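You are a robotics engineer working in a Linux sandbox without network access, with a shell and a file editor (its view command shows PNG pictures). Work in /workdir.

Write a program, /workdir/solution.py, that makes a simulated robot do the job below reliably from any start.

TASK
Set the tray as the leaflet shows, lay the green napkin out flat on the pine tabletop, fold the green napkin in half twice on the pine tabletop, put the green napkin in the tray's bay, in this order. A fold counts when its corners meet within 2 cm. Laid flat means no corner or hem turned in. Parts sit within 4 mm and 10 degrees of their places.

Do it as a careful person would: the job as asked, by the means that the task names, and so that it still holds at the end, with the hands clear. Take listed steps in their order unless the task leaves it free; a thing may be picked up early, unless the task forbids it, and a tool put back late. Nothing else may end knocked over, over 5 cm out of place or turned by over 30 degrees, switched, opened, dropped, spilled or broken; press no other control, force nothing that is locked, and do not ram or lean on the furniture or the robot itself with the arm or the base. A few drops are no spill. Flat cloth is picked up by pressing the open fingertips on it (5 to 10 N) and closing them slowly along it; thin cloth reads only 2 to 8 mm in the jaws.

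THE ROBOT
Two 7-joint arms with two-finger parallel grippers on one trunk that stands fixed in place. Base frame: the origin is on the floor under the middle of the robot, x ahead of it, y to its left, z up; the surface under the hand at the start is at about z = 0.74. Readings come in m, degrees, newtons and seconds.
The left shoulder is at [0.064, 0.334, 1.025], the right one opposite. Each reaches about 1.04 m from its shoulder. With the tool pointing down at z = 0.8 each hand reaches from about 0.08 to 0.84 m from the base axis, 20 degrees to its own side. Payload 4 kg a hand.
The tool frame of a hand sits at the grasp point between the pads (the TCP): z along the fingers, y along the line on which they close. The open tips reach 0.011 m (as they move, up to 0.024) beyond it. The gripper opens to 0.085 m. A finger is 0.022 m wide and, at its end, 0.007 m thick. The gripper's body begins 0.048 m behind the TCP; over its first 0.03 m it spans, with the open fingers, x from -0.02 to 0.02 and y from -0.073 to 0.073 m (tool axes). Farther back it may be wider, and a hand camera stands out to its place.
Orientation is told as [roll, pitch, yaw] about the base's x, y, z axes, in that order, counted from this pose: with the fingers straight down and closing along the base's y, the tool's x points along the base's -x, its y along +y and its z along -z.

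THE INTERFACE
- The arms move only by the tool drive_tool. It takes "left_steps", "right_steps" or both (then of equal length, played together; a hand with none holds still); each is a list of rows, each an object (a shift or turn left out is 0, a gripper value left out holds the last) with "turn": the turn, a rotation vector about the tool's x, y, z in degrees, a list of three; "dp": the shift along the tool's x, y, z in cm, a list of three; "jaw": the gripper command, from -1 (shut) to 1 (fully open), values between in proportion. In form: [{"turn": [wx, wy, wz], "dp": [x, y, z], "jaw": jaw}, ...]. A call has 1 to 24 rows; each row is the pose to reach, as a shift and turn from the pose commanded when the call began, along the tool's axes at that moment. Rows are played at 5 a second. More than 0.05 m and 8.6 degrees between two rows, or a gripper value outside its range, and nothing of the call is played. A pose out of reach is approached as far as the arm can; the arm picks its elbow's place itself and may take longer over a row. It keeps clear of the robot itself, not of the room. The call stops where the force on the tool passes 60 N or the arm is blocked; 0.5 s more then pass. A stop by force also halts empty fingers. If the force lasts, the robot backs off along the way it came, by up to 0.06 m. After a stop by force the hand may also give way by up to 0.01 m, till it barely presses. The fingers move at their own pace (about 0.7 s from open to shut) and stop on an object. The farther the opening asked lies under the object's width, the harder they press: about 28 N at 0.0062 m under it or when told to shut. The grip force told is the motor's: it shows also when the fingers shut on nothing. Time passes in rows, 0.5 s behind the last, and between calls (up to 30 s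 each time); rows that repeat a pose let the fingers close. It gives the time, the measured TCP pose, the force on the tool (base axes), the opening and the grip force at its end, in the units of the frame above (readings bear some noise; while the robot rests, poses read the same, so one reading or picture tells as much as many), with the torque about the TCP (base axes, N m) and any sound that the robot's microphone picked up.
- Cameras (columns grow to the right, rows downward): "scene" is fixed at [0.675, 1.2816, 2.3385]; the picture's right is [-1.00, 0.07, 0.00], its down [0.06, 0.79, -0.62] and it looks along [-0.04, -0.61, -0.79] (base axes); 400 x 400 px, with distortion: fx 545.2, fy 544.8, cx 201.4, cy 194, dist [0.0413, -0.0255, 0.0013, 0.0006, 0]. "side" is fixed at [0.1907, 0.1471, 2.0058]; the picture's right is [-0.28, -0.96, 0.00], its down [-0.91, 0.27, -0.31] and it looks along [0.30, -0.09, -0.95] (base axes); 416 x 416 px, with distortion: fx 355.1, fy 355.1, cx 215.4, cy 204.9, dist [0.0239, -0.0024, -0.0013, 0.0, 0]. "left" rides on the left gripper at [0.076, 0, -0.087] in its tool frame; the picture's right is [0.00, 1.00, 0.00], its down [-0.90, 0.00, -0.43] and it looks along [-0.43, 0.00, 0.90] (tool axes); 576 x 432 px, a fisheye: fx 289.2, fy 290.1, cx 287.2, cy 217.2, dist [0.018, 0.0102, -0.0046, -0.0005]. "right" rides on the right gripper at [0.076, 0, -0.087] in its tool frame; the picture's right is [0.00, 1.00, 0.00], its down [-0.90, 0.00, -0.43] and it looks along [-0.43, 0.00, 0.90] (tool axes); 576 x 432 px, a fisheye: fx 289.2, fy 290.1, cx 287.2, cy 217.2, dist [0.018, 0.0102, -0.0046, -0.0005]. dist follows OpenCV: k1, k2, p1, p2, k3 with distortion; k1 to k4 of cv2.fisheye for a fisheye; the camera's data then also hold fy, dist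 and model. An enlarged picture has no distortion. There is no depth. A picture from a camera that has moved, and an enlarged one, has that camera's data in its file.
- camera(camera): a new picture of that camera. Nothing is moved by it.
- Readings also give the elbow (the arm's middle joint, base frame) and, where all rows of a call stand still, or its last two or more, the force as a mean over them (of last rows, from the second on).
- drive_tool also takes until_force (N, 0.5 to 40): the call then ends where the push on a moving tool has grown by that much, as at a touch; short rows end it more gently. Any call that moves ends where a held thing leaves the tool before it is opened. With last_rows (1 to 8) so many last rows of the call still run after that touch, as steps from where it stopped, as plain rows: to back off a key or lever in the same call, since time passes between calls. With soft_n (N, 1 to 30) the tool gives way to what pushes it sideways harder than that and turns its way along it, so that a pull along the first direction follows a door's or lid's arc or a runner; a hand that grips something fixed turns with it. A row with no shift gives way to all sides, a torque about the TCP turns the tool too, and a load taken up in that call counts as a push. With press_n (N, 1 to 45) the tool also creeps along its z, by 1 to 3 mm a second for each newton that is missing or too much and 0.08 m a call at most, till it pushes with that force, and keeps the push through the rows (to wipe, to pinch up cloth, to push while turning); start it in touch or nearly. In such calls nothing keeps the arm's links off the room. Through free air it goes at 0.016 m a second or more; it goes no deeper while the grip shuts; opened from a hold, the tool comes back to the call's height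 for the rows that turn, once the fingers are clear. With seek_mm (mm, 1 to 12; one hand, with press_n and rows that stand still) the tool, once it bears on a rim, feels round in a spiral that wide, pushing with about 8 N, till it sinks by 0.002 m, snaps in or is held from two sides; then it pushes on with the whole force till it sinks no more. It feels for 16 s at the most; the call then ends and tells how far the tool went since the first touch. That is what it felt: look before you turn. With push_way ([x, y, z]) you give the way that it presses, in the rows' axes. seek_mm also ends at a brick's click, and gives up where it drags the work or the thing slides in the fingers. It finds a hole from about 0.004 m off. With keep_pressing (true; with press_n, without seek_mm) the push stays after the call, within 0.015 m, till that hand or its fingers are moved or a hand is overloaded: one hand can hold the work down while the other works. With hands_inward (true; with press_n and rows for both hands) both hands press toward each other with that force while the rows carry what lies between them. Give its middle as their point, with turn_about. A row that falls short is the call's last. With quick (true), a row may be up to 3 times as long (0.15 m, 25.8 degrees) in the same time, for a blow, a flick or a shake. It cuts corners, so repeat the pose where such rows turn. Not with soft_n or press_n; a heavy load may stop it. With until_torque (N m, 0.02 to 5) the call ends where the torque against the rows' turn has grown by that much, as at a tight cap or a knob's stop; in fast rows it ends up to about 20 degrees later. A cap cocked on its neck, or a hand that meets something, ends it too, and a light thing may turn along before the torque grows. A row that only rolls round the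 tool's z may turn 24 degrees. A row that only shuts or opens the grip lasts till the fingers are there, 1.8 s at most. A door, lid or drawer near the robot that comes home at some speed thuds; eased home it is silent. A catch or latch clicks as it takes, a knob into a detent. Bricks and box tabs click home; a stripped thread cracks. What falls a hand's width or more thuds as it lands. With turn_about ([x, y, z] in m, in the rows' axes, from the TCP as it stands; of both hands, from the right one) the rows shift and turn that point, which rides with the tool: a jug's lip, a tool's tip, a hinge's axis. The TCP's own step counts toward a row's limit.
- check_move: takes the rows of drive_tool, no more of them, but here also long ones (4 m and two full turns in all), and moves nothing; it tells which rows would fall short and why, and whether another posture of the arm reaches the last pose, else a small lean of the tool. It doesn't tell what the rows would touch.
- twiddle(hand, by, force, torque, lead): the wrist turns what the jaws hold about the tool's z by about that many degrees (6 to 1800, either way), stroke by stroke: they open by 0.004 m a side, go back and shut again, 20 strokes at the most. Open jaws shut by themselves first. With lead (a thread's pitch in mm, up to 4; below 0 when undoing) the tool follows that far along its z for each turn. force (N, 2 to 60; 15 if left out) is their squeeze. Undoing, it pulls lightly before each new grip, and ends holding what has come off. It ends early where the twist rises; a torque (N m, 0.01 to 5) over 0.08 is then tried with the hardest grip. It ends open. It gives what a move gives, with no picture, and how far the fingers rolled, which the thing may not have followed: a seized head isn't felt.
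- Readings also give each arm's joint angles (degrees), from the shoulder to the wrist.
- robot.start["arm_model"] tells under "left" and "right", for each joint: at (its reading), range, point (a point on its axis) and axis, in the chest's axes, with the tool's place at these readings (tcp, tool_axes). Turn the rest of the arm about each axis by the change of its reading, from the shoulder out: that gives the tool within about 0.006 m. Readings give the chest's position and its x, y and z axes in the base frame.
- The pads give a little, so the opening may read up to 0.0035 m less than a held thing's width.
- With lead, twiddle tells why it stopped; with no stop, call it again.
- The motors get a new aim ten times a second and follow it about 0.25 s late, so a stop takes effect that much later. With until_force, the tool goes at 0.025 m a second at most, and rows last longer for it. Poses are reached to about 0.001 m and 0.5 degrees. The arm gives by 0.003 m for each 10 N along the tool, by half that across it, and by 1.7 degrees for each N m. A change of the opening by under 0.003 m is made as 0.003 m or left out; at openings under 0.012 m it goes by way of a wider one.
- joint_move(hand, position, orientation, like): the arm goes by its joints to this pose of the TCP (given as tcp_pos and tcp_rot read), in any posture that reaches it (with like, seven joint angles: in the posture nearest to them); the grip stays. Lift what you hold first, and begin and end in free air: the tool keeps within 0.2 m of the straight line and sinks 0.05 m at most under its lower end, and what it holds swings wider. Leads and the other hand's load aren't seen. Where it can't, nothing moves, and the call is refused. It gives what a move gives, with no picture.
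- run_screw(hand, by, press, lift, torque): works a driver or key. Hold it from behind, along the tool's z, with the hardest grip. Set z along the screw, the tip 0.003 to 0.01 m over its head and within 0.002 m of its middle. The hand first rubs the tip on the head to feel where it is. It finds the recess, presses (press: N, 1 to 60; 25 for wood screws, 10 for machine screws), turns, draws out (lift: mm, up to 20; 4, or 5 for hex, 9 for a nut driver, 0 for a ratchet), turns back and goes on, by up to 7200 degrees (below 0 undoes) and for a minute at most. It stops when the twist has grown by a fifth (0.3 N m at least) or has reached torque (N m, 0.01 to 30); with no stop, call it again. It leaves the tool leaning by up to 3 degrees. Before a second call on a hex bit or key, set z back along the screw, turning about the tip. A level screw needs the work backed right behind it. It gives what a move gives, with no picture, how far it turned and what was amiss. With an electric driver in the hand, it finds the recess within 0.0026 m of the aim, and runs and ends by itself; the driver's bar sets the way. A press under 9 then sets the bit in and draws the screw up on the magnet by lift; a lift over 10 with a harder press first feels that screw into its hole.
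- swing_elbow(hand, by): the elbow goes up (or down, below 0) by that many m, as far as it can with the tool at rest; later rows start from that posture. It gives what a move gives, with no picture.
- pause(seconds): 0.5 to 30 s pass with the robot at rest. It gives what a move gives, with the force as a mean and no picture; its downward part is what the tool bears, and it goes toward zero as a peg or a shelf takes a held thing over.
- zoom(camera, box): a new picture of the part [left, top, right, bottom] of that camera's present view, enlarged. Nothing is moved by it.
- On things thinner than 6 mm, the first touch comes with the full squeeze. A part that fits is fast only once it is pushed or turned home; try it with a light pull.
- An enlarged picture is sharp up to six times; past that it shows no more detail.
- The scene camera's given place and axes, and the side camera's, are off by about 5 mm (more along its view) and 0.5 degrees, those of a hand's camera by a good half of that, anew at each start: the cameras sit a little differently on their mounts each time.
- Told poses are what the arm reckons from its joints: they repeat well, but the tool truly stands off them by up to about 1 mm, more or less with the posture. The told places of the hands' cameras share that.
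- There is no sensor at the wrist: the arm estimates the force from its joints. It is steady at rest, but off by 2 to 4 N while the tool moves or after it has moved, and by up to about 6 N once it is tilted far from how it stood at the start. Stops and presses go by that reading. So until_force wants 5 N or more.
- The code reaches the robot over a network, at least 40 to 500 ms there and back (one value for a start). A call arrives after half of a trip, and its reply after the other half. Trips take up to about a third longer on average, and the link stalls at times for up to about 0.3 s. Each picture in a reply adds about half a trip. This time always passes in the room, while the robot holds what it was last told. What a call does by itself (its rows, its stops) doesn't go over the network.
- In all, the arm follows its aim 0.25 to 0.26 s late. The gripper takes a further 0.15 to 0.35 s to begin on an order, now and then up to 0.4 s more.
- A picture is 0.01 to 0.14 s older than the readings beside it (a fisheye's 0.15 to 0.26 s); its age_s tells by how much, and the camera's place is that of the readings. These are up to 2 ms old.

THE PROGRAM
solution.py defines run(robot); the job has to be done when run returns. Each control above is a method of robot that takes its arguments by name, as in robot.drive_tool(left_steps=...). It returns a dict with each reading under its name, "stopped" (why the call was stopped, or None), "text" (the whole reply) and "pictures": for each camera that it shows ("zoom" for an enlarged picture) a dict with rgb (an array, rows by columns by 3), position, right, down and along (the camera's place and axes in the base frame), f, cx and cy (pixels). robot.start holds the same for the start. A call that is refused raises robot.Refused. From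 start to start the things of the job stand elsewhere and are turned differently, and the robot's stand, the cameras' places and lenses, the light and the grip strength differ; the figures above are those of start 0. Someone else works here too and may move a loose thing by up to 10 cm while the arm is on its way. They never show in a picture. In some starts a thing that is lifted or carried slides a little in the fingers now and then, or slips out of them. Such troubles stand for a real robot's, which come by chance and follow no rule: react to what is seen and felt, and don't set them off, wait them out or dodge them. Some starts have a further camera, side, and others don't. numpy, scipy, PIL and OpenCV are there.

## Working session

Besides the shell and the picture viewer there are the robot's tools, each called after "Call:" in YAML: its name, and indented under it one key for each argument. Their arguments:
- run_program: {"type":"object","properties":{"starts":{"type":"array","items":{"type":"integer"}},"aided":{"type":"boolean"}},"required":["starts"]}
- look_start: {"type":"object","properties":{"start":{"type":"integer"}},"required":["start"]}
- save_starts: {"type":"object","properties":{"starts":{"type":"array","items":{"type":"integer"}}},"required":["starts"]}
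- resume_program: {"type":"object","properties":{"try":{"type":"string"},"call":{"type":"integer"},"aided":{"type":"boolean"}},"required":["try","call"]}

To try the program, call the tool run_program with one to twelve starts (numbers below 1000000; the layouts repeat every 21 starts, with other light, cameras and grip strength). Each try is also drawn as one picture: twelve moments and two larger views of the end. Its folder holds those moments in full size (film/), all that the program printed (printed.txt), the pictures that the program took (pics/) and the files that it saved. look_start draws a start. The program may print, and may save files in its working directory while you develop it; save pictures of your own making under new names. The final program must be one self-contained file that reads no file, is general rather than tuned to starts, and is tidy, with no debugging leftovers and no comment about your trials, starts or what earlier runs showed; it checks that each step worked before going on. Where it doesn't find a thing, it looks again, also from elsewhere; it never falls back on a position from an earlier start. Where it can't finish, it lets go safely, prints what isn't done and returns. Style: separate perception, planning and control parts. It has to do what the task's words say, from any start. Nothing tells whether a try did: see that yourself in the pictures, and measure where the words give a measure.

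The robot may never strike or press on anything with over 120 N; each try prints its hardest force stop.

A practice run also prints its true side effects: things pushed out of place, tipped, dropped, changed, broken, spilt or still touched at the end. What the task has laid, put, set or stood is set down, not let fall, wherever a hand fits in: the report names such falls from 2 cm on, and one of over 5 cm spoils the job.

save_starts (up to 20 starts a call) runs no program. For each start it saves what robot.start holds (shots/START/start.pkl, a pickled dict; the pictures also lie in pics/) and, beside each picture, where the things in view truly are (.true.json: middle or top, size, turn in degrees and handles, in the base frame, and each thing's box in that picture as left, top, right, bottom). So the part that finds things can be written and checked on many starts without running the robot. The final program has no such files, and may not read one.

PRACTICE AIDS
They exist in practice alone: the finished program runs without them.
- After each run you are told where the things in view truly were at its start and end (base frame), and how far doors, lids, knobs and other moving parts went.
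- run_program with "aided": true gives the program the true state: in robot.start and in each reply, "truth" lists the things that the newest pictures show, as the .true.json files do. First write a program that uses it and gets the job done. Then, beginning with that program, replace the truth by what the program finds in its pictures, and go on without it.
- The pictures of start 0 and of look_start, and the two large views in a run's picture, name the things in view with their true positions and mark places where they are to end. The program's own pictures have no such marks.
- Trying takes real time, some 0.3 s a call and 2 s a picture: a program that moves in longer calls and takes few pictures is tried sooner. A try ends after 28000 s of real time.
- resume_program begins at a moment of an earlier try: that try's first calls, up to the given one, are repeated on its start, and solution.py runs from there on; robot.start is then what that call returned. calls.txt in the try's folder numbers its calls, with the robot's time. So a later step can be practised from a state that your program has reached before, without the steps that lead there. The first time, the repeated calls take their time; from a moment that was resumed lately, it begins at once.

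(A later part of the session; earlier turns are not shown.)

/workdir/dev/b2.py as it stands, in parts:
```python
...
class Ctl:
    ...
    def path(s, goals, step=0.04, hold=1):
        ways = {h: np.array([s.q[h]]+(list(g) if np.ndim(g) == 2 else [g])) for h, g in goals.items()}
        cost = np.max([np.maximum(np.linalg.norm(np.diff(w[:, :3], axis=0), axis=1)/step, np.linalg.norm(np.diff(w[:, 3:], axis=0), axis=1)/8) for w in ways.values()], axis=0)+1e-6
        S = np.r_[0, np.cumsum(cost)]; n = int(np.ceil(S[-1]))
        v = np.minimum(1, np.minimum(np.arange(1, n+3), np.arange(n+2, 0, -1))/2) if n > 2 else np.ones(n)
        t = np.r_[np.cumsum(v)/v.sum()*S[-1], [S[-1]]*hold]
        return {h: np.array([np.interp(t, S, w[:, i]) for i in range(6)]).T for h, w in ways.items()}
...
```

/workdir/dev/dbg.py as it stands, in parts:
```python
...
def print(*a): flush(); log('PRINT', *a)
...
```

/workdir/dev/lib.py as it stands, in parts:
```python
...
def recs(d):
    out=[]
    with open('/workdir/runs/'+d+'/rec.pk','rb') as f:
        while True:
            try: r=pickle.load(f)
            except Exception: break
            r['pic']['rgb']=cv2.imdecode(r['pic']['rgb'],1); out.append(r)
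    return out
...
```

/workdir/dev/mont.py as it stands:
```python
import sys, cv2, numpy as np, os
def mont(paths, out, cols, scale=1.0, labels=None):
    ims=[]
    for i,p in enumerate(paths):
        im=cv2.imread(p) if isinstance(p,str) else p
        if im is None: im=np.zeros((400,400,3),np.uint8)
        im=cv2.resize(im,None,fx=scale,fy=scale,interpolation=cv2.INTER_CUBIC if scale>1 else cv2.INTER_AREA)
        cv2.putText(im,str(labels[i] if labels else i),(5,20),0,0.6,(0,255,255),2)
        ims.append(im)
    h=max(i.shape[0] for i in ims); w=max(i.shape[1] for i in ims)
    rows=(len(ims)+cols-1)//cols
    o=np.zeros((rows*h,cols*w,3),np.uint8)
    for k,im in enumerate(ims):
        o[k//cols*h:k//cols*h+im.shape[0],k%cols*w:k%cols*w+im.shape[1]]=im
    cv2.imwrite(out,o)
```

```bash
cd /workdir; cat src/r4_napkin.py src/q3_folds.py
```

```text
class NapkinJob:
    """Lays the napkin flat, folds it twice and puts it into the bay."""

    def __init__(self, bench):
        self.bench, self.arms = bench, bench.arms
        self.sheet = self.corners = self.grips = None

    @property
    def edge(self):
        return self.bench.near_edge

    def lay_flat(self):
        """Draws the napkin square onto a free part of the table, until all of it lies there flat.
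        Cloth wrinkles ahead of the hands and is drawn smooth behind them, so they press near the hem that leads."""
        tray = self.bench.tray
        y = max(0.35 if self.edge < 0.34 else 0.30, tray.y + 0.42)
        self.survey(self.sheet.frame if self.sheet else Frame(self.edge + 0.19, tray.y + 0.36, 0), OPEN)
        for _ in range(6):
            now = self.sheet.frame
            on_table = self.sheet.outline[:, 0].min() > self.edge + 0.003
            if on_table and self.sheet.is_flat(OPEN) and abs(now.yaw) < 3 and abs(now.y - y) < 0.02:
                return
            forward = not on_table or now.x < self.edge + 0.2
            goal = Frame(self.edge + (0.21 if forward else 0.185), y, 0)
            clear = Frame(max(now.x, goal.x), now.y + np.clip(goal.y - now.y, -0.02, 0.06), now.yaw)
            self.drag([now, clear, goal], np.clip(3 * (goal.x - now.x), -0.08, 0.08))
            self.survey(goal, OPEN)
        raise Trouble('the napkin does not lie flat')

    def first_fold(self):
        for _ in range(4):
            self.bring_to_edge(OPEN, 0.0135)
            if self.take_hem(None, HEM_GAP) and self.fold(taut_spacing(self.grips), first_landing):
                return self.check_fold(HALVED[::-1])
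            self.lay_flat()
        raise Trouble('the hands could not keep hold of the hem')

    def second_fold(self):
        """Turns the halved napkin so that its open side is on the left, and folds its near end over."""
        edge, now = self.edge, self.sheet.frame
        y = np.interp(edge, [0.27, 0.42], [0.42, 0.35])
        pivot = max(y - 0.08, self.bench.tray.y + 0.325)
        self.slide(now, [Frame(edge + 0.17, pivot, now.yaw), Frame(edge + 0.21, pivot, 30), Frame(edge + 0.22, pivot + 0.01, 60),
                         Frame(edge + 0.22, pivot + 0.025, 90), Frame(edge + 0.21, y, 90)], -90)
        self.survey(Frame(edge + 0.21, y, 0), HALVED)
        for _ in range(4):
            self.bring_to_edge(HALVED, 0.0165)
            if self.take_hem(0.125, HEM_GAP) and self.fold(0.127, second_landing):
                return self.check_fold(QUARTERED)
            self.survey(self.sheet.frame, HALVED)
        raise Trouble('the hands could not keep hold of the hem')

    def put_in_bay(self):
        """Turns the folded napkin so that its corners are near and left, takes it there and lays it into the bay."""
        now = self.sheet.frame
        turned = Frame(self.edge + 0.15, now.y, 90)
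        self.slide(now, [replace(turned, yaw=now.yaw), turned], -45)
        self.survey(replace(turned, yaw=0), QUARTERED)
        self.look_at_tray()
        for _ in range(4):
            self.bring_to_edge(QUARTERED, 0.017)
            if self.take_hem(0.10, HEM_GAP + 0.01):
                carry, lay = bay_way(self.grips['left'][1] - 0.05, 0.10, self.edge, self.bench.tray)
                self.arms.move(carry, 0.0, step=0.025, hold=3)
                self.arms.move(lay, 0.0, step=0.016, hold=1)
                self.release(0.022)
                return self.check_bay()
            self.survey(self.sheet.frame, QUARTERED)
        raise Trouble('the hands could not take the folded napkin')

    def stand_by(self):
        """Takes the right hand out of the left one's way."""
        now, aside = self.arms.pose('right'), pose([self.edge + 0.15, -0.10, 0.97], -60, (0, -15))
        if norm((now - aside)[:3]) > 0.01:
            if now[2] < 0.9:
                self.arms.shift(['right'], (0.92 - now[2]) * UP)
            self.arms.reseat('right', aside)
            self.arms.wait(['right'], 1, FULL_GAP)

    def survey(self, guess, size):
        """Looks at the napkin from above, again from elsewhere if it is not where or what it should be."""
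        self.stand_by()
        self.sheet, height = None, 0.12 + max(size)
        for turn in (0, 90, -90, 0):
            middle = guess.point((0, 0), NAPKIN_Z)
            self.bench.view('left', guess.point(box(size / 2 + 0.01, [0]), TABLE_Z), height)
            sheet = find_napkin(self.arms.look('left'), middle, max(size) / 2 + 0.18, self.edge)
            if sheet and abs(2 * sheet.half - size).max() < 0.035 and norm(sheet.middle - middle) < 0.06:
                self.sheet = sheet
                return
            guess = sheet.frame if sheet else Frame(*(middle + 0.2 * unit(turn))[:2], 0)
            height += 0.03
        raise Trouble('the napkin does not show in the shape that it should have')

    def press_along(self, way, gap):
        """Presses the open fingertips on the napkin at the first poses and takes it along through the others."""
        def raised(rise):
            return {hand: shifted(q, rise * UP) for hand, q in way[0].items()}

        arms = self.arms
        arms.move([raised(0.12), raised(0.05), raised(0.002)], gap)
        arms.wait(way[0], 3, press_n=6)
        level = [{hand: shifted(q, (arms.pose(hand) - q)[2] * UP) for hand, q in poses.items()} for poses in way[1:]]
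        arms.move(level, gap, step=0.018, press_n=6)
        arms.shift(way[0], 0.05 * UP, gap=gap)

    def drag(self, frames, ahead):
        """Takes the open napkin through some places under both hands."""
        self.press_along(plan_drag(frames, ahead, self.bench.solids()), PAIR_GAP)

    def slide(self, start, frames, heading, spot=(0, 0)):
        """Takes the folded napkin through some places under the left hand."""
        self.press_along([{'left': press_pose(frame.point(spot, 0), frame.yaw + heading, SINGLE_GAP)} for frame in [start] + frames], SINGLE_GAP)

    def bring_to_edge(self, size, overhang):
        """Slides the napkin until its near hem stands over the table's edge."""
        for leeway in (0.004, 0.004, 0.004, 0.005, 0.006, 0.007):
            left, right = (self.sheet.corner(-1, side) for side in (1, -1))
            excess = self.edge - overhang - np.array([left[0], right[0]])
            if abs(excess[0]) < leeway and abs(excess[1]) < leeway + 0.003 * (size is not OPEN):
                return
            hem = Frame(*(left + right)[:2] / 2, bearing(left - right) - 90)
            goal = Frame(self.edge - overhang, hem.y, 0)
            if size is OPEN:
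                self.drag([hem, goal], 0.13)
            else:
                self.slide(hem, [replace(hem, yaw=0), goal], 0, (min(0.11, size[0] * 0.45), 0))
            self.survey(replace(goal, x=goal.x + size[0] / 2), size)
        raise Trouble("the napkin could not be brought to the table's edge")

    def holds(self):
        return all(self.arms.grips(hand) and self.arms.gap(hand) > 0.0005 for hand in HANDS)

    def take_hem(self, spacing, gap):
        """Shuts both hands on the hem where it stands over the edge. They back off again if a close look does not show
        its corners there, or if either hand misses it."""
        arms = self.arms
        expected = {hand: self.sheet.corner(-1, SIDE[hand]) for hand in (HANDS[:1] if spacing else HANDS)}
        approach = hem_approach(hem_grips(expected, self.edge, spacing), self.edge)[:-1]
        arms.move({'left': approach[0]['left']}, gap)
        arms.reseat('right', approach[0]['right'])
        arms.move(approach[1:], gap, step=0.03, hold=1)
        self.corners = {hand: self.close_look(hand, corner, -1, 0.022) for hand, corner in expected.items()}
        if all(corner is not None for corner in self.corners.values()):
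            self.grips = hem_grips(self.corners, self.edge, spacing)
            arms.move(hem_approach(self.grips, self.edge)[-2:], gap, step=0.012, hold=1)
            arms.shut(HANDS)
            arms.shift(HANDS, [-0.004, 0, 0], gap=0.0)
            if self.holds():
                arms.shift(HANDS, 0.010 * UP, gap=0.0, step=0.005)
                return True
        self.back_off(approach, gap)
        return False

    def back_off(self, approach, gap):
        self.arms.wait(HANDS, 3, gap)
        self.arms.move(approach[::-1], gap, step=0.025)

    def close_look(self, hand, guess, ahead, leeway):
        """The napkin's near or far corner on a hand's side, as that hand's camera shows it close to a guess; or None."""
        sheet = find_napkin(self.arms.look(hand), np.r_[guess[:2], NAPKIN_Z], 0.09, self.edge)
        if sheet and abs(sheet.frame.yaw) < 15 and norm((sheet.corner(ahead, SIDE[hand]) - guess)[:2]) < leeway:
            return sheet.corner(ahead, SIDE[hand])
        return None

    def fold(self, spacing, landing):
        """Lays the held hem over onto the far one, with the hands that far apart; tells whether they had hold of it all
        the way. They come down steeply at the end, or the upper layer would push the lower one along."""
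        grips = self.grips
        arc = fold_arc((grips['left'][1] + grips['right'][1]) / 2, spacing, self.edge)
        self.arms.move(arc, 0.0, step=0.02, hold=1)
        if not self.holds():
            self.arms.move(arc[-2::-1], 0.0, step=0.02)
            self.back_off(hem_approach(grips, self.edge)[:-1], HEM_GAP)
            return False
        targets = {hand: mirrored(grips[hand], corner, self.far_corner(hand, corner[1])) for hand, corner in self.corners.items()}
        goals = landing(targets, spacing, self.edge)
        for offset in ([-0.004, 0, 0.015], np.zeros(3)):
            self.arms.move({hand: shifted(q, offset) for hand, q in goals.items()}, 0.0, step=0.01, hold=1)
        self.release(0.018, 0.025)
        return True

    def far_corner(self, hand, y):
        for _ in range(3):
            corner = self.close_look(hand, np.array([self.edge + 0.245, y, NAPKIN_Z]), 1, 0.05)
            if corner is not None:
                return corner
            self.arms.shift(HANDS, [-0.015, 0, 0.01], gap=0.0, step=0.01, hold=1)
        raise Trouble("the napkin's far corner does not show")

    def release(self, gap, sweep=0.0):
        """Opens the fingers a little and takes them off the hem."""
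        arms = self.arms
        arms.wait(HANDS, 4, gap)
        arms.move({hand: way_off_hem(arms.pose(hand), sweep) for hand in HANDS}, gap, step=0.008)
        arms.shift(HANDS, [-0.02, 0, 0.08], gap=gap, hold=1)

    def check_fold(self, size):
        self.survey(Frame(self.edge + 0.16, self.sheet.frame.y, 0), size)
        if self.sheet.mismatch(size) > 0.025:
            raise Trouble("the napkin's corners do not meet")

    def look_at_tray(self):
        self.bench.view('right', self.bench.tray.point(box(TRAY_HALF, [0]), TRAY_TOP), 0.33)
        picture = self.arms.look('right')
        if not self.bench.check_tray(picture):
            picture = self.bench.locate_tray()
        self.stand_by()
        return picture

    def check_bay(self):
        self.arms.shift(HANDS, 0.06 * UP)
        self.arms.move({'left': REST['left']}, FULL_GAP)
        self.stand_by()
        picture, tray = self.look_at_tray(), self.bench.tray
        self.sheet = find_napkin(picture, tray.point(BAY_CENTRE, BAY_Z + 0.008), 0.2, 9)
        if not self.sheet or (abs(tray.local(self.sheet.outline) - BAY_CENTRE) > BAY_HALF + 0.005).any():
            raise Trouble('the napkin does not lie within the bay')


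# The napkin is moved about under pressing fingertips. To be lifted, its near hem is slid just over the table's
# edge, where the fingers take it by its faces; they then turn it upright and lay it over.

PAIR_GAP, SINGLE_GAP, HEM_GAP = 0.06, 0.075, 0.04
SIDE = {'left': 1, 'right': -1}
HEM_INSET = 0.02


def press_pose(point, heading, gap, lean=(0.0, 0.0)):
    """The pose that has the open fingertips just touching the napkin."""
    q = tips_at(np.r_[point[:2], NAPKIN_Z], heading, lean, gap)
    return shifted(q, abs(tool_axes(q)[2]) @ [0.009, 0.005, 0] * UP)


def pair_poses(frame, spot, spacing, tilt, swing):
    """Both hands on the napkin, to the left and right of a spot on it. The right wrist leans toward its shoulder."""
    stances = {'left': (frame.yaw + 90, 5), 'right': (frame.yaw - 90 - swing, tilt)}
    return {hand: press_pose(frame.point(np.add(spot, (0, SIDE[hand] * spacing / 2)), 0), heading, PAIR_GAP, lean * unit(heading))
            for hand, (heading, lean) in stances.items()}


def plan_drag(frames, ahead, solids):
    """Poses in which both hands take the open napkin through some places, pressing as far apart as there is room for."""
    outline = hand_points(PAIR_GAP)
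    best, least = None, np.inf
    for back, narrower, tilt, swing in product((0, 0.03, 0.06, 0.10), (0, 0.04, 0.08), (20, 27, 33), (0, 30)):
        cost = 6 * (back + narrower) + (tilt + swing) / 200
        if cost < least:
            way = [pair_poses(frame, (ahead - back, narrower / 2), 0.24 - narrower, tilt, swing) for frame in frames]
            strain = max(arm_strain(hand, shifted(q, rise * UP)) for pair in way for hand, q in pair.items() for rise in (0, 0.05))
            room = min(clearance('right', pair['right'], outline, solids) for pair in way)
            cost += strain / 4 + 10 * max(0, strain - 0.9) + 200 * max(0, 0.008 - room)
            if cost < least:
                best, least = way, cost
    return best


def hem_grips(corners, near_edge, spacing=None):
    """Where the fingertips take the hem: one hand by each corner, or both by the left one, where the layers lie higher."""
    left = np.array([near_edge - 0.0025, corners['left'][1] - HEM_INSET, TABLE_Z])
    if spacing is None:
        return {'left': left, 'right': np.array([left[0], corners['right'][1] + HEM_INSET, TABLE_Z])}
    return {'left': left + 0.0005 * UP, 'right': left + [0, -spacing, 0.004]}


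def taut_spacing(grips):
    """How far apart the hands hold the open napkin's hem, so that it is drawn straight even if it lay in ripples."""
    return max(grips['left'][1] - grips['right'][1], OPEN[1] - 2 * HEM_INSET + 0.002) + 0.006


def hem_pose(hand, point, near_edge, turned=0.0, gap=0.0):
    """The pose that has the fingertips on the hem: across it as it lies (turned = 0), or holding it upright (1)."""
    side, slant = SIDE[hand], (56 if near_edge < 0.29 else 50)
    lying = np.r_[side * (90 - slant), 50 * unit(180 - side * slant)[:2]]
    angles = lying + turned * (np.array([side * 90, 0, side * 37]) - lying)
    return tips_at(point, angles[0], angles[1:], gap)


def hem_approach(grips, near_edge):
    """Poses that bring the hands from above to just short of their grips, and last the poses at the grips."""
    wider = max(0, 0.21 - norm(grips['left'] - grips['right']))
    return [{hand: hem_pose(hand, grip + [-back, -aside * (hand == 'right'), rise], near_edge, gap=0.02) for hand, grip in grips.items()}
            for back, aside, rise in ((0.01, wider, 0.16), (0.02, 0, 0.05), (0.032, 0, 0), (0, 0, 0))]


def hem_poses(point, spacing, near_edge, turned=1.0, skew=0.0):
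    """Both hands holding the hem, to the left and right of a point."""
    return {hand: hem_pose(hand, point + side * np.array([skew, spacing / 2, 0]), near_edge, turned) for hand, side in SIDE.items()}


def fold_arc(y, spacing, near_edge):
    """Poses that lift the hem until it is turned over and bring it most of the way to the far hem."""
    return [hem_poses(np.array([near_edge + ahead, y, NAPKIN_Z + rise]), spacing, near_edge, turned) for ahead, rise, turned in (
        (0, 0.025, 0), (0.01, 0.10, 0.4), (0.02, 0.19, 0.7), (0.04, 0.18, 0.85), (0.08, 0.13, 1), (0.15, 0.075, 1), (0.18, 0.045, 1))]


def mirrored(grip, held_corner, lower_corner):
    """Where a point near a held corner belongs once the fold is made."""
    return lower_corner + (grip - held_corner) * [-1, 1, 0]


def first_landing(targets, spacing, near_edge):
    """Where the hands let go of the first fold, given where their grips belong. The hem falls forward as it is
    released, and the napkin, which is not quite square, is left its slant."""
    middle, skew = (targets['left'] + targets['right']) / 2, (targets['left'] - targets['right'])[0] / 2
    return hem_poses(np.r_[middle[:2] + [-0.021, 0.0045], TABLE_Z + 0.013], spacing, near_edge, skew=skew + 0.005)


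def second_landing(targets, spacing, near_edge):
    """The same for the second fold, where all corners lie by the left hand."""
    return hem_poses(np.r_[targets['left'][:2] + [-0.019, 0.0035 - spacing / 2], TABLE_Z + 0.017], spacing, near_edge)


def way_off_hem(q, sweep):
    """Poses that draw the open fingers off the hem. On the way they swing ahead from the wrist, to lay it over if it stays standing."""
    swung = q + [sweep, 0, 0, 0, -np.degrees(sweep / HAND_LENGTH), 0]
    return [shifted(at, -back * tool_axes(at)[:, 2]) for at, back in ((q, 0.008), (swung, 0.010), (swung, 0.036))]


def straight_wrist(hand, point, heading):
    """The pose that has the fingertips at a point and the hand in line with the forearm."""
    home, lower = SHOULDER[hand] - point, FOREARM + HAND_LENGTH + tip_length(0)
    rise = np.arcsin(home[2] / norm(home)) + np.arccos((home @ home + lower ** 2 - UPPER_ARM ** 2) / (2 * norm(home) * lower))
    return tips_at(point, heading, (90 - np.degrees(rise)) * unit(bearing(home)))


def bay_way(y, spacing, near_edge, tray):
    """Poses that carry the folded napkin, hanging, over the far side of the bay, and poses that lay it down from there.
    The right wrist passes through straight as it rises; passing beside that, it would be wound half a turn."""
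    def over_bay(ahead, rise):
        return hem_poses(tray.point(BAY_CENTRE + [ahead, 0.009], TABLE_Z + rise), spacing, near_edge)

    lift = [hem_poses(np.array([near_edge + ahead, y, TABLE_Z + rise]), spacing, near_edge, turned)
            for ahead, rise, turned in ((0, 0.028, 0), (0.04, 0.10, 0.4), (0.16, 0.21, 1))]
    lift[1]['right'] = straight_wrist('right', np.array([near_edge + 0.04, y - spacing / 2, TABLE_Z + 0.10]), lift[1]['right'][3])
    carry = [over_bay(0.015, 0.21), over_bay(0.098, 0.21), over_bay(0.098, 0.175)]
    return lift + carry, [over_bay(0.098 - 0.156 * k, 0.165 - 0.141 * k ** 1.25) for k in np.linspace(0, 1, 9)]
```

```bash
cd /workdir; sed -n 7p runs/050_start2257/log.txt | cut -c250-900; echo; sed -n 6p runs/050_start2257/log.txt | cut -c250-900;  ls runs/050_start2245/pics | tail -8; ls runs/050_start2257/pics | tail -14; cat runs/050_start2257/calls.txt | sed -n 105,150p | cut -c1-200
```

```text
om to take the thanks card thancar k37 look 0.83 LYING az0 t89 [-4, -2, 28, 2, 'tilt', 90] g0/30/0 top0.0 FETCH TROUBLE the hand has no room to take the thanks card

-63, 0, 32] gap 0.058 [([-60, 0, 62], 1)] T [3.2, 2.6] 0.1 seen 0.57 [-1, 0] 2 set [173, -1, 8, 2, 'tilt', 90] FAIL t261 n146
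137_zoom.json
137_zoom.png
140_zoom.json
140_zoom.png
144_zoom.json
144_zoom.png
148_zoom.json
148_zoom.png
177_zoom.json
177_zoom.png
180_zoom.json
180_zoom.png
183_zoom.json
183_zoom.png
188_zoom.json
188_zoom.png
192_zoom.json
192_zoom.png
197_zoom.json
197_zoom.png
200_zoom.json
200_zoom.png
105 200.3 s drive_tool
106 200.4 s zoom
107 202.8 s drive_tool
108 202.9 s zoom
109 205.3 s drive_tool
110 206.4 s drive_tool
111 206.6 s zoom
112 208.0 s drive_tool
113 211.2 s drive_tool
114 213.3 s drive_tool
115 216.0 s drive_tool
116 221.0 s drive_tool
117 221.1 s zoom
118 222.4 s drive_tool
119 224.8 s drive_tool
120 226.0 s drive_tool
121 227.9 s drive_tool
122 227.9 s zoom
123 229.4 s drive_tool
124 230.8 s drive_tool
125 231.8 s drive_tool
126 233.2 s drive_tool
127 234.2 s drive_tool
128 235.6 s drive_tool
129 236.6 s drive_tool
130 238.0 s drive_tool
131 239.0 s drive_tool
132 240.4 s drive_tool
133 241.3 s drive_tool
134 242.8 s drive_tool
135 243.8 s drive_tool
136 245.3 s drive_tool
137 247.6 s drive_tool
138 251.0 s drive_tool
139 251.0 s camera
140 253.3 s drive_tool
141 254.9 s drive_tool
142 256.6 s drive_tool
143 258.6 s drive_tool
144 258.7 s zoom
145 261.6 s drive_tool
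146 261.7 s zoom
147 267.2 s drive_tool
148 267.3 s zoom
149 273.0 s drive_tool
150 274.2 s drive_tool
```

```bash
cd /workdir; sed -n 6p runs/050_start2257/log.txt; python - <<'E'
import sys; sys.path.insert(0,'dev')
import lib
rs=lib.recs('runs/050_start2257')
print(type(rs), len(rs))
for r in rs[25:36]:
    print({k:(v if k not in('rgb','truth','pic') else '..') for k,v in r.items()} if isinstance(r,dict) else type(r))
    break
E
ls runs/050_start2257/pics | tr '\n' ' '; cat dev/t48.py; cat dev/dbg.py | head -120
```

```text
thancar k27 look 1.0 [-2, 0, 0, 0] g8/0/-8  gap 0.058  h40/46/51 T [0.1, 2.3] 0.2 aim [-0.2, -0.3] 0.7 0.99 [-4, -1, -1, 1] z8.7 z9.2 T [-2.4, -3.6] -1.6 aim [0.6, 0.5] -0.6 1.0 [-3, -1, 0, 1] z9.9 z9.8 z10.2 z9.6 z9.9 z9.8 z10.1 h50/41/50 LOST at [-63, 0, 32] gap 0.058 [([-60, 0, 62], 1)] T [3.2, 2.6] 0.1 seen 0.57 [-1, 0] 2 set [173, -1, 8, 2, 'tilt', 90] FAIL t261 n146
000_left.json 000_left.png 000_right.json 000_right.png 000_scene.json 000_scene.png 000_side.json 000_side.png 006_right.json 006_right.png 008_right.json 008_right.png 011_right.json 011_right.png 013_zoom.json 013_zoom.png 016_zoom.json 016_zoom.png 024_left.json 024_left.png 028_zoom.json 028_zoom.png 033_zoom.json 033_zoom.png 036_zoom.json 036_zoom.png 038_zoom.json 038_zoom.png 041_zoom.json 041_zoom.png 045_zoom.json 045_zoom.png 055_zoom.json 055_zoom.png 063_zoom.json 063_zoom.png 067_zoom.json 067_zoom.png 070_zoom.json 070_zoom.png 078_zoom.json 078_zoom.png 085_zoom.json 085_zoom.png 088_zoom.json 088_zoom.png 091_zoom.json 091_zoom.png 100_zoom.json 100_zoom.png 106_zoom.json 106_zoom.png 113_zoom.json 113_zoom.png 115_zoom.json 115_zoom.png 119_zoom.json 119_zoom.png 126_zoom.json 126_zoom.png 133_zoom.json 133_zoom.png 135_zoom.json 135_zoom.png 138_zoom.json 138_zoom.png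 145_zoom.json 145_zoom.png 151_zoom.json 151_zoom.png 170_scene.json 170_scene.png 175_zoom.json 175_zoom.png 177_zoom.json 177_zoom.png 180_zoom.json 180_zoom.png 183_zoom.json 183_zoom.png 188_zoom.json 188_zoom.png 192_zoom.json 192_zoom.png 197_zoom.json 197_zoom.png 200_zoom.json 200_zoom.png from lib import *
ims=[];lab=[]
for a in sys.argv[2:]:
    d,ks=a.split(':'); R=recs(d if '_' in d else sys.argv[1]+'_start'+d)
    for k in ks.split(','):
        r=R[int(k)]; ims.append(rs(bgr(r['pic']['rgb']),260)); lab.append('%s:%s %s'%(d[-3:],k,r['tag'][:4]))
show(ims,6,lab)

# ---------------- development harness ----------------
import pickle, os, re, traceback, time
np.set_printoptions(precision=4, suppress=True, linewidth=200, legacy='1.25')
LOG = open('log.txt', 'a')
def log(*a): LOG.write(' '.join(str(x) for x in a)+'\n'); LOG.flush()
def mm(a, k=0): return np.round(np.array(a)*1000, k).tolist() if k else np.round(np.array(a)*1000).astype(int).tolist()
def startno():
    m = re.search(r'start(\d+)', os.getcwd()); return int(m.group(1)) if m else -1
class Spy:
    def __init__(s, robot): s.r = robot; s.tag = ''; s.truth = robot.start.get('truth', []); s.start = robot.start; s.Refused = robot.Refused; s.last = robot.start; s.f = open('rec.pk', 'wb'); s.n = 0; s.k = -1; s.arms = None; s.ymin = 0
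    def __getattr__(s, name):
        def call(**kw):
            s.n += 1
            try: r = getattr(s.r, name)(**kw)
            except s.Refused as e: log('  REFUSED', s.n, s.tag, name, str(e)[:150]); raise
            if name in ('camera', 'zoom'):
                s.truth = r.get('truth', []); pic = dict(next(iter(r['pictures'].values()))); pic['rgb'] = cv2.imencode('.png', pic['rgb'])[1]; s.k += 1
                pickle.dump(dict(tag=s.tag, cam=kw['camera'], pic=pic, truth=s.truth, n=s.n, st={k: v for k, v in s.last.items() if k not in ('pictures', 'truth')},
                                 mount={h: (c.mount.copy(), c.table_tint) for h, c in s.arms.camera.items()}), s.f); s.f.flush()
            else:
                s.last = r
                if r.get('stopped') and not kw.get('until_force') and not kw.get('press_n'): log('  stop', s.n, s.tag, r['stopped'][:70], *([np.round(r[h+'_joint angles']) for h in HANDS]+[r[h+'_elbow'] for h in HANDS]+[r[h+'_tcp_pos'] for h in HANDS] if 'held' not in r['stopped'] else []))
                s.ymin = min(s.ymin, r['right_elbow'][1])
                if name == 'swing_elbow': note('E%d' % (1000*norm(r[kw['hand']+'_elbow']-elbow_of(kw['hand'], s.arms.pose(kw['hand'])))))
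            return r
        return call
    def things(s, name): return [o for o in s.truth if o['name'] == name]
def short(k): return k.name.split()[-2][:4]+k.name.split()[-1][:3]
def hook(cls, name, after=None, before=None, tag=None):
    f = getattr(cls, name)
    def g(self, *a, **k):
        old = SPY.tag
        if tag: SPY.tag = tag(self, *a) if callable(tag) else tag
        b = before(self, *a) if before else None
        r = f(self, *a, **k)
        if after:
            try: after(self, r, b, *a)
            except Exception: log('hook', name, traceback.format_exc()[-200:])
        SPY.tag = old
        return r
    setattr(cls, name, g)
def tdiff(part):
    os_ = SPY.things(part.kind.name)
    if not os_: return None
    o = min(os_, key=lambda o: norm(np.array(o['centre'][:2])-part.foot[:2]))
    return mm(part.middle-o['centre'] if part.toppled else part.foot-np.r_[o['centre'][:2], o['foot_top_z'][0]])+([round(wrap(part.yaw-o['yaw']-90))] if part.kind is CARD or part.kind.grooves else [])+(['tilt', o['tilt']] if o['tilt'] > 2 else [])
LINE = []
def note(*a): LINE.append(' '.join(str(x) for x in a))
def flush(): log(*LINE); LINE.clear()
tj = lambda t: (lambda s, *a: t+' '+short(s.place.kind))
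hook(Bench, 'get_bearings', lambda s, r, b: log('start', startno(), 'tray', mm([s.tray.x, s.tray.y]), round(s.tray.yaw, 1), 'leaf', mm(s.tray.local([s.leaflet.x, s.leaflet.y])), 'edges', mm([s.near_edge-s.tray.x, s.right_edge-s.tray.y]), *[mm(c.mount) for c in s.arms.camera.values()]), tag='cal')
hook(Bench, 'search', lambda s, r, b: SPY.k > b and note('search%d' % (SPY.k-b), ','.join(short(p.kind)[:5]+'%d' % (p.support*10) for p in s.loose)), lambda s: SPY.k, tag='search')
hook(Bench, 'check_tray', lambda s, r, b, p: note('T', mm(s.tray.point((.13, 0), 0)-b.point((.13, 0), 0), 1)[:2], round(s.tray.yaw, 1)) if r else note('NOTRAY'), lambda s, p: s.tray)
hook(TrayJob, 'fill', lambda s, r, b: (note('OK' if r else 'FAIL', 't%d' % SPY.last['time'], 'n%d' % SPY.n), flush()), lambda s: note(short(s.place.kind), 'k%d' % (SPY.k+1)))
hook(TrayJob, 'sight', lambda s, r, b, k: note('look', round(r.support, 2), *(['LYING az%d t%d' % (r.yaw, r.tilt)] if r.toppled else []), tdiff(r)), tag=tj('look'))
hook(TrayJob, 'approach', lambda s, r, b, p: note('g%d/%d/%d' % (s.grasp.heading, s.grasp.pitch, s.grasp.turn), 'top%.1f' % top_signs(r, p) if p.toppled else '' if fit_standing(r, p, .005).support > .55 else 'MOVED'), tag=tj('pre'))
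_ps = plan_stand
hook(TrayJob, 'transport', lambda s, r, b, g: abs(s.grasp.pitch)+20 < norm(g[4:]) and note('stand h%d' % g[3], np.round(SPY.last['right_joint angles']).astype(int).tolist(), mm(s.arms.pose('right')[:3]-g[:3])), tag=tj('carry'))
hook(TrayJob, 'fetch', None, lambda s, p: note('FETCH'))
hook(TrayJob, 'pick', lambda s, r, b, p: note('gap', s.arms.gap('right'), '' if r else 'MISS '+s.arms.stopped()[:60]), tag=tj('pick'))
hook(TrayJob, 'aim', lambda s, r, b, l: note('aim', mm(s.carried().foot-b.foot, 1)[:2], round(s.carried().yaw-b.yaw, 1), round(s.held.support, 2), tdiff(s.carried())), lambda s, l: s.carried(), tag=tj('aim'))
hook(TrayJob, 'touch', lambda s, r, b, *a: note('z%.1f' % (1000*(s.carried().foot[2]-s.place.floor))))
hook(TrayJob, 'verify', lambda s, r, b: note('set', tdiff(s.place.part(s.bench.tray))), tag=tj('set'))
_fs = fit_seated
def fit_seated(picture, place, tray):
    p, ok = _fs(picture, place, tray); note('seen', round(p.support, 2), mm(p.foot-place.part(tray).foot)[:2], round(wrap(p.yaw-tray.yaw))); return p, ok
_ai = Arms.__init__
def _init(self, robot): _ai(self, robot); SPY.arms = self
Arms.__init__ = _init
_run = run
def print(*a): flush(); log('PRINT', *a)
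def run(robot):
    global SPY
    SPY = Spy(robot)
    try: _run(SPY)
    except Exception: flush(); log(traceback.format_exc()[-600:])
    log('end t', SPY.last['time'], 'cpu', round(time.process_time()), 'elbow y', SPY.ymin)
def _lost(s):
    if s.held is None: return
    old = SPY.tag; SPY.tag = 'lost'; k = s.place.kind; b = s.carried().foot; O = [s.bench.tray.x, s.bench.tray.y, TABLE_Z]
    T = [o for o in SPY.r.camera(camera='scene').get('truth', []) if o['name'] == k.name]; SPY.n += 1; SPY.tag = old
    note('LOST at', mm(b-O), 'gap', s.arms.gap('right'), [(mm(np.array(o['centre'])-O), o['tilt']) for o in T])
hook(TrayJob, 'recover', None, _lost, tag=tj('lost'))
_lr = low_route
def low_route(start, goal, outline, held, solids, edges):
    t = time.process_time(); w = _lr(start, goal, outline, held, solids, edges); z = np.array([in_room(held, q).foot[2] for q in w])-TABLE_Z
    note('h%d/%d/%d' % (z[0]*1000, z.mean()*1000, z.max()*1000)); return w
_T = Trouble.__init__
def _ti(s, *a): note('TROUBLE', *a); _T(s, *a)
Trouble.__init__ = _ti
def dump(bench, **k):
    a = bench.arms; kinds = lambda p: (p.kind.name, p.foot, p.axes, p.support)
    fr = lambda f: f and (f.x, f.y, f.yaw)
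    pickle.dump(dict(frames=[fr(f) for f in (bench.tray, bench.leaflet, bench.card_block)], edges=(bench.near_edge, bench.right_edge), loose=[kinds(p) for p in bench.loose], filled=len(bench.filled),
                     cams={h: (c.mount, c.table_tint) for h, c in a.camera.items()}, heading=a.heading, **k), open('state_%d.pk' % SPY.n, 'wb'))
hook(TrayJob, 'fill', None, lambda s: dump(s.bench))Traceback (most recent call last):
  File "<stdin>", line 3, in <module>
  File "/workdir/dev/lib.py", line 13, in recs
    with open('/workdir/runs/'+d+'/rec.pk','rb') as f:
         ~~~~^^^^^^^^^^^^^^^^^^^^^^^^^^^^^^^^^^^
FileNotFoundError: [Errno 2] No such file or directory: '/workdir/runs/runs/050_start2257/rec.pk'
```

```bash
cd /workdir/dev; python t48.py 050 2257:27,28,29,30,31,32,33 2245:22,23,24,25,26,27,28,29,30; ls -la a.png ../a.png 2>/dev/null; python - <<'E'
import sys; sys.path.insert(0,'.')
import lib, numpy as np
rs=lib.recs('050_start2257')
for r in rs[27:34]:
    print(r['n'], r['tag'], [(o['name'],np.round(o['centre'],4).tolist(),o['yaw'],o['tilt'],o.get('foot_top_z')) for o in r['truth'] if 'card' in o['name'] or 'tray' in o['name']], r['st']['right_tcp_pos'], r['st']['right_force'])
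E
```

```text
-rw-r--r-- 1 agent agent 1359645 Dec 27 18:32 a.pngTraceback (most recent call last):
  File "<stdin>", line 5, in <module>
KeyError: 'centre'
```

View /workdir/dev/a.png

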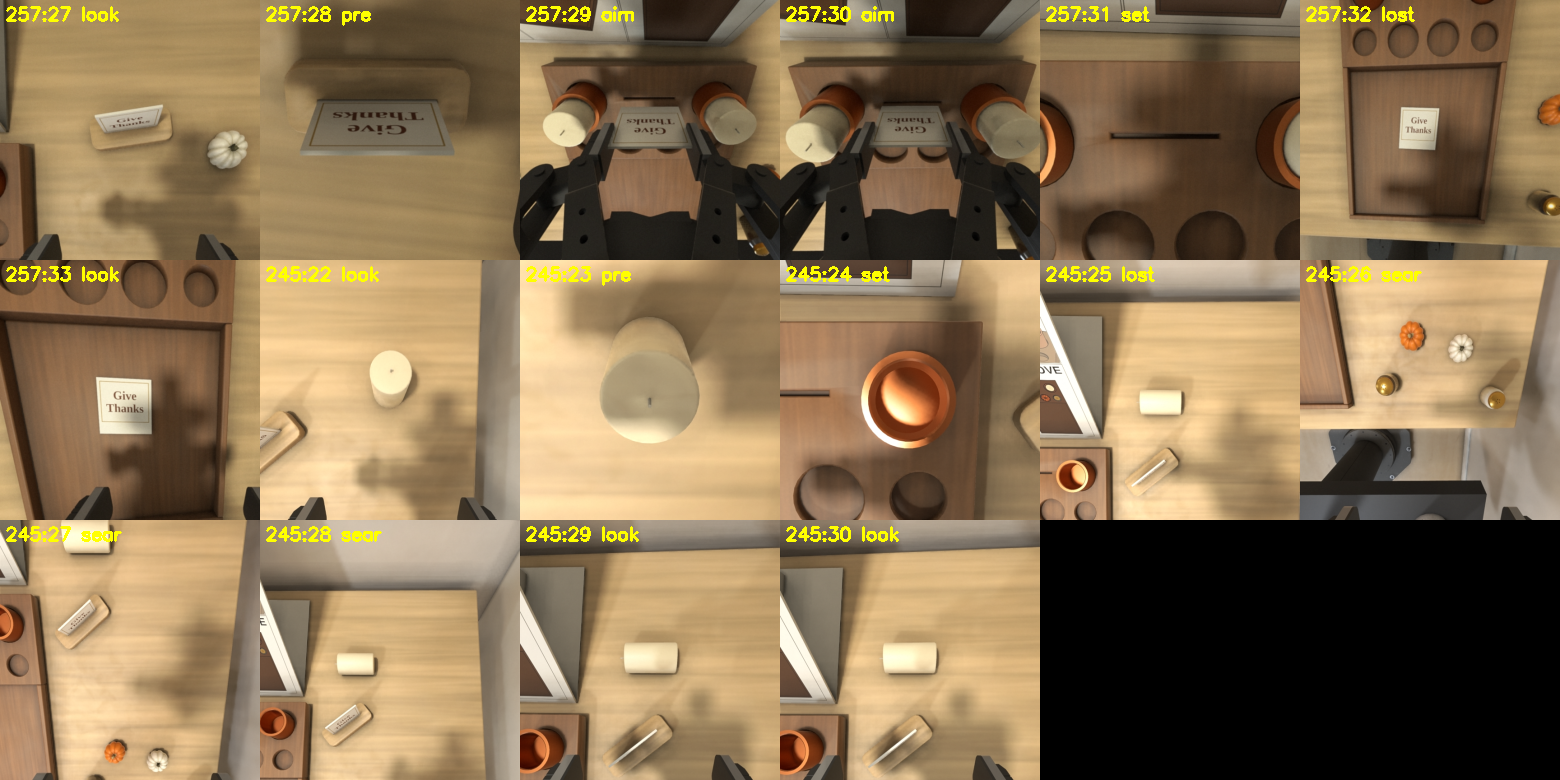

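```bash
cd /workdir/dev; python - <<'E'
import sys; sys.path.insert(0,'.')
import lib, numpy as np
rs=lib.recs('050_start2257')
for r in rs[27:34]:
    print(r['n'], r['tag'], [{k:v for k,v in o.items() if k not in('box','handles')} for o in r['truth'] if 'thanks' in o['name']], r['st']['right_tcp_pos'], r['st']['right_force'])
print([o for o in rs[27]['truth'] if 'tray' in o['name']])
print([o for o in rs[1]['truth'] if 'tray' in o['name']])
print([o for o in rs[-1]['truth'] if 'tray' in o['name']])
E
grep -h "thancar" ../runs/04[1-9]*/log.txt ../runs/050*/log.txt | grep -o "aim.*" | awk '{n=gsub(/ z[0-9-]/," z"); print n}' | sort | uniq -c
```

```text
108 look thancar [{'name': 'thanks card', 'centre': [0.692, -0.256, 0.776], 'size': [0.058, 0.002, 0.06], 'yaw': -82.0, 'tilt': 0, 'foot_top_z': [0.746, 0.806]}] [0.5883, -0.2601, 0.869] [2.1, 0.4, -0.3]
111 pre thancar [{'name': 'thanks card', 'centre': [0.692, -0.256, 0.776], 'size': [0.058, 0.002, 0.06], 'yaw': -82.0, 'tilt': 0, 'foot_top_z': [0.746, 0.806]}] [0.6907, -0.2564, 0.8485] [1.5, 0.4, 0.2]
117 aim thancar [{'name': 'thanks card', 'centre': [0.638, -0.021, 0.821], 'size': [0.058, 0.002, 0.06], 'yaw': -90.0, 'tilt': 0, 'foot_top_z': [0.791, 0.851]}] [0.6344, -0.0211, 0.848] [0.4, -0.9, 0.4]
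122 aim thancar [{'name': 'thanks card', 'centre': [0.633, -0.018, 0.796], 'size': [0.058, 0.002, 0.06], 'yaw': -91.0, 'tilt': 0, 'foot_top_z': [0.766, 0.826]}] [0.6293, -0.0186, 0.823] [-0.9, 1.2, 1.3]
144 set thancar [{'name': 'thanks card', 'centre': [0.463, -0.019, 0.749], 'size': [0.058, 0.002, 0.06], 'yaw': -92.0, 'tilt': 90, 'foot_top_z': [0.748, 0.75]}] [0.5766, -0.0225, 0.8654] [0.1, 0.3, 0.1]
146 lost thancar [{'name': 'thanks card', 'centre': [0.463, -0.019, 0.749], 'size': [0.058, 0.002, 0.06], 'yaw': -92.0, 'tilt': 90, 'foot_top_z': [0.748, 0.75]}] [0.3621, -0.0083, 1.0439] [1.5, -0.2, 0.1]
148 look thancar [{'name': 'thanks card', 'centre': [0.463, -0.019, 0.749], 'size': [0.058, 0.002, 0.06], 'yaw': -92.0, 'tilt': 90, 'foot_top_z': [0.748, 0.75]}] [0.4017, -0.0599, 0.8777] [0.8, 1.2, 0.9]
[{'name': "tray's bay", 'top': [0.434, -0.02, 0.748], 'size': [0.212, 0.22], 'yaw': -90.0}, {'name': 'guest tray', 'centre': [0.495, -0.02, 0.753], 'size': [0.23, 0.36, 0.026], 'yaw': -90.0, 'tilt': 0, 'foot_top_z': [0.74, 0.766]}, {'name': 'tray leaflet', 'centre': [0.793, 0.101, 0.873], 'size': [0.42, 0.193, 0.265], 'yaw': -91.0, 'tilt': 0, 'foot_top_z': [0.74, 1.005]}]
[{'name': "tray's bay", 'top': [0.434, -0.02, 0.748], 'size': [0.212, 0.22], 'yaw': -90.0}, {'name': 'guest tray', 'centre': [0.495, -0.02, 0.753], 'size': [0.23, 0.36, 0.026], 'yaw': -90.0, 'tilt': 0, 'foot_top_z': [0.74, 0.766]}]
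[{'name': "tray's bay", 'top': [0.434, -0.02, 0.748], 'size': [0.212, 0.22], 'yaw': -90.0}, {'name': 'guest tray', 'centre': [0.495, -0.02, 0.753], 'size': [0.23, 0.36, 0.026], 'yaw': -90.0, 'tilt': 0, 'foot_top_z': [0.74, 0.766]}, {'name': 'tray leaflet', 'centre': [0.793, 0.101, 0.873], 'size': [0.42, 0.193, 0.265], 'yaw': -91.0, 'tilt': 0, 'foot_top_z': [0.74, 1.005]}]
     25 1
      8 3
      2 5
      1 9
```

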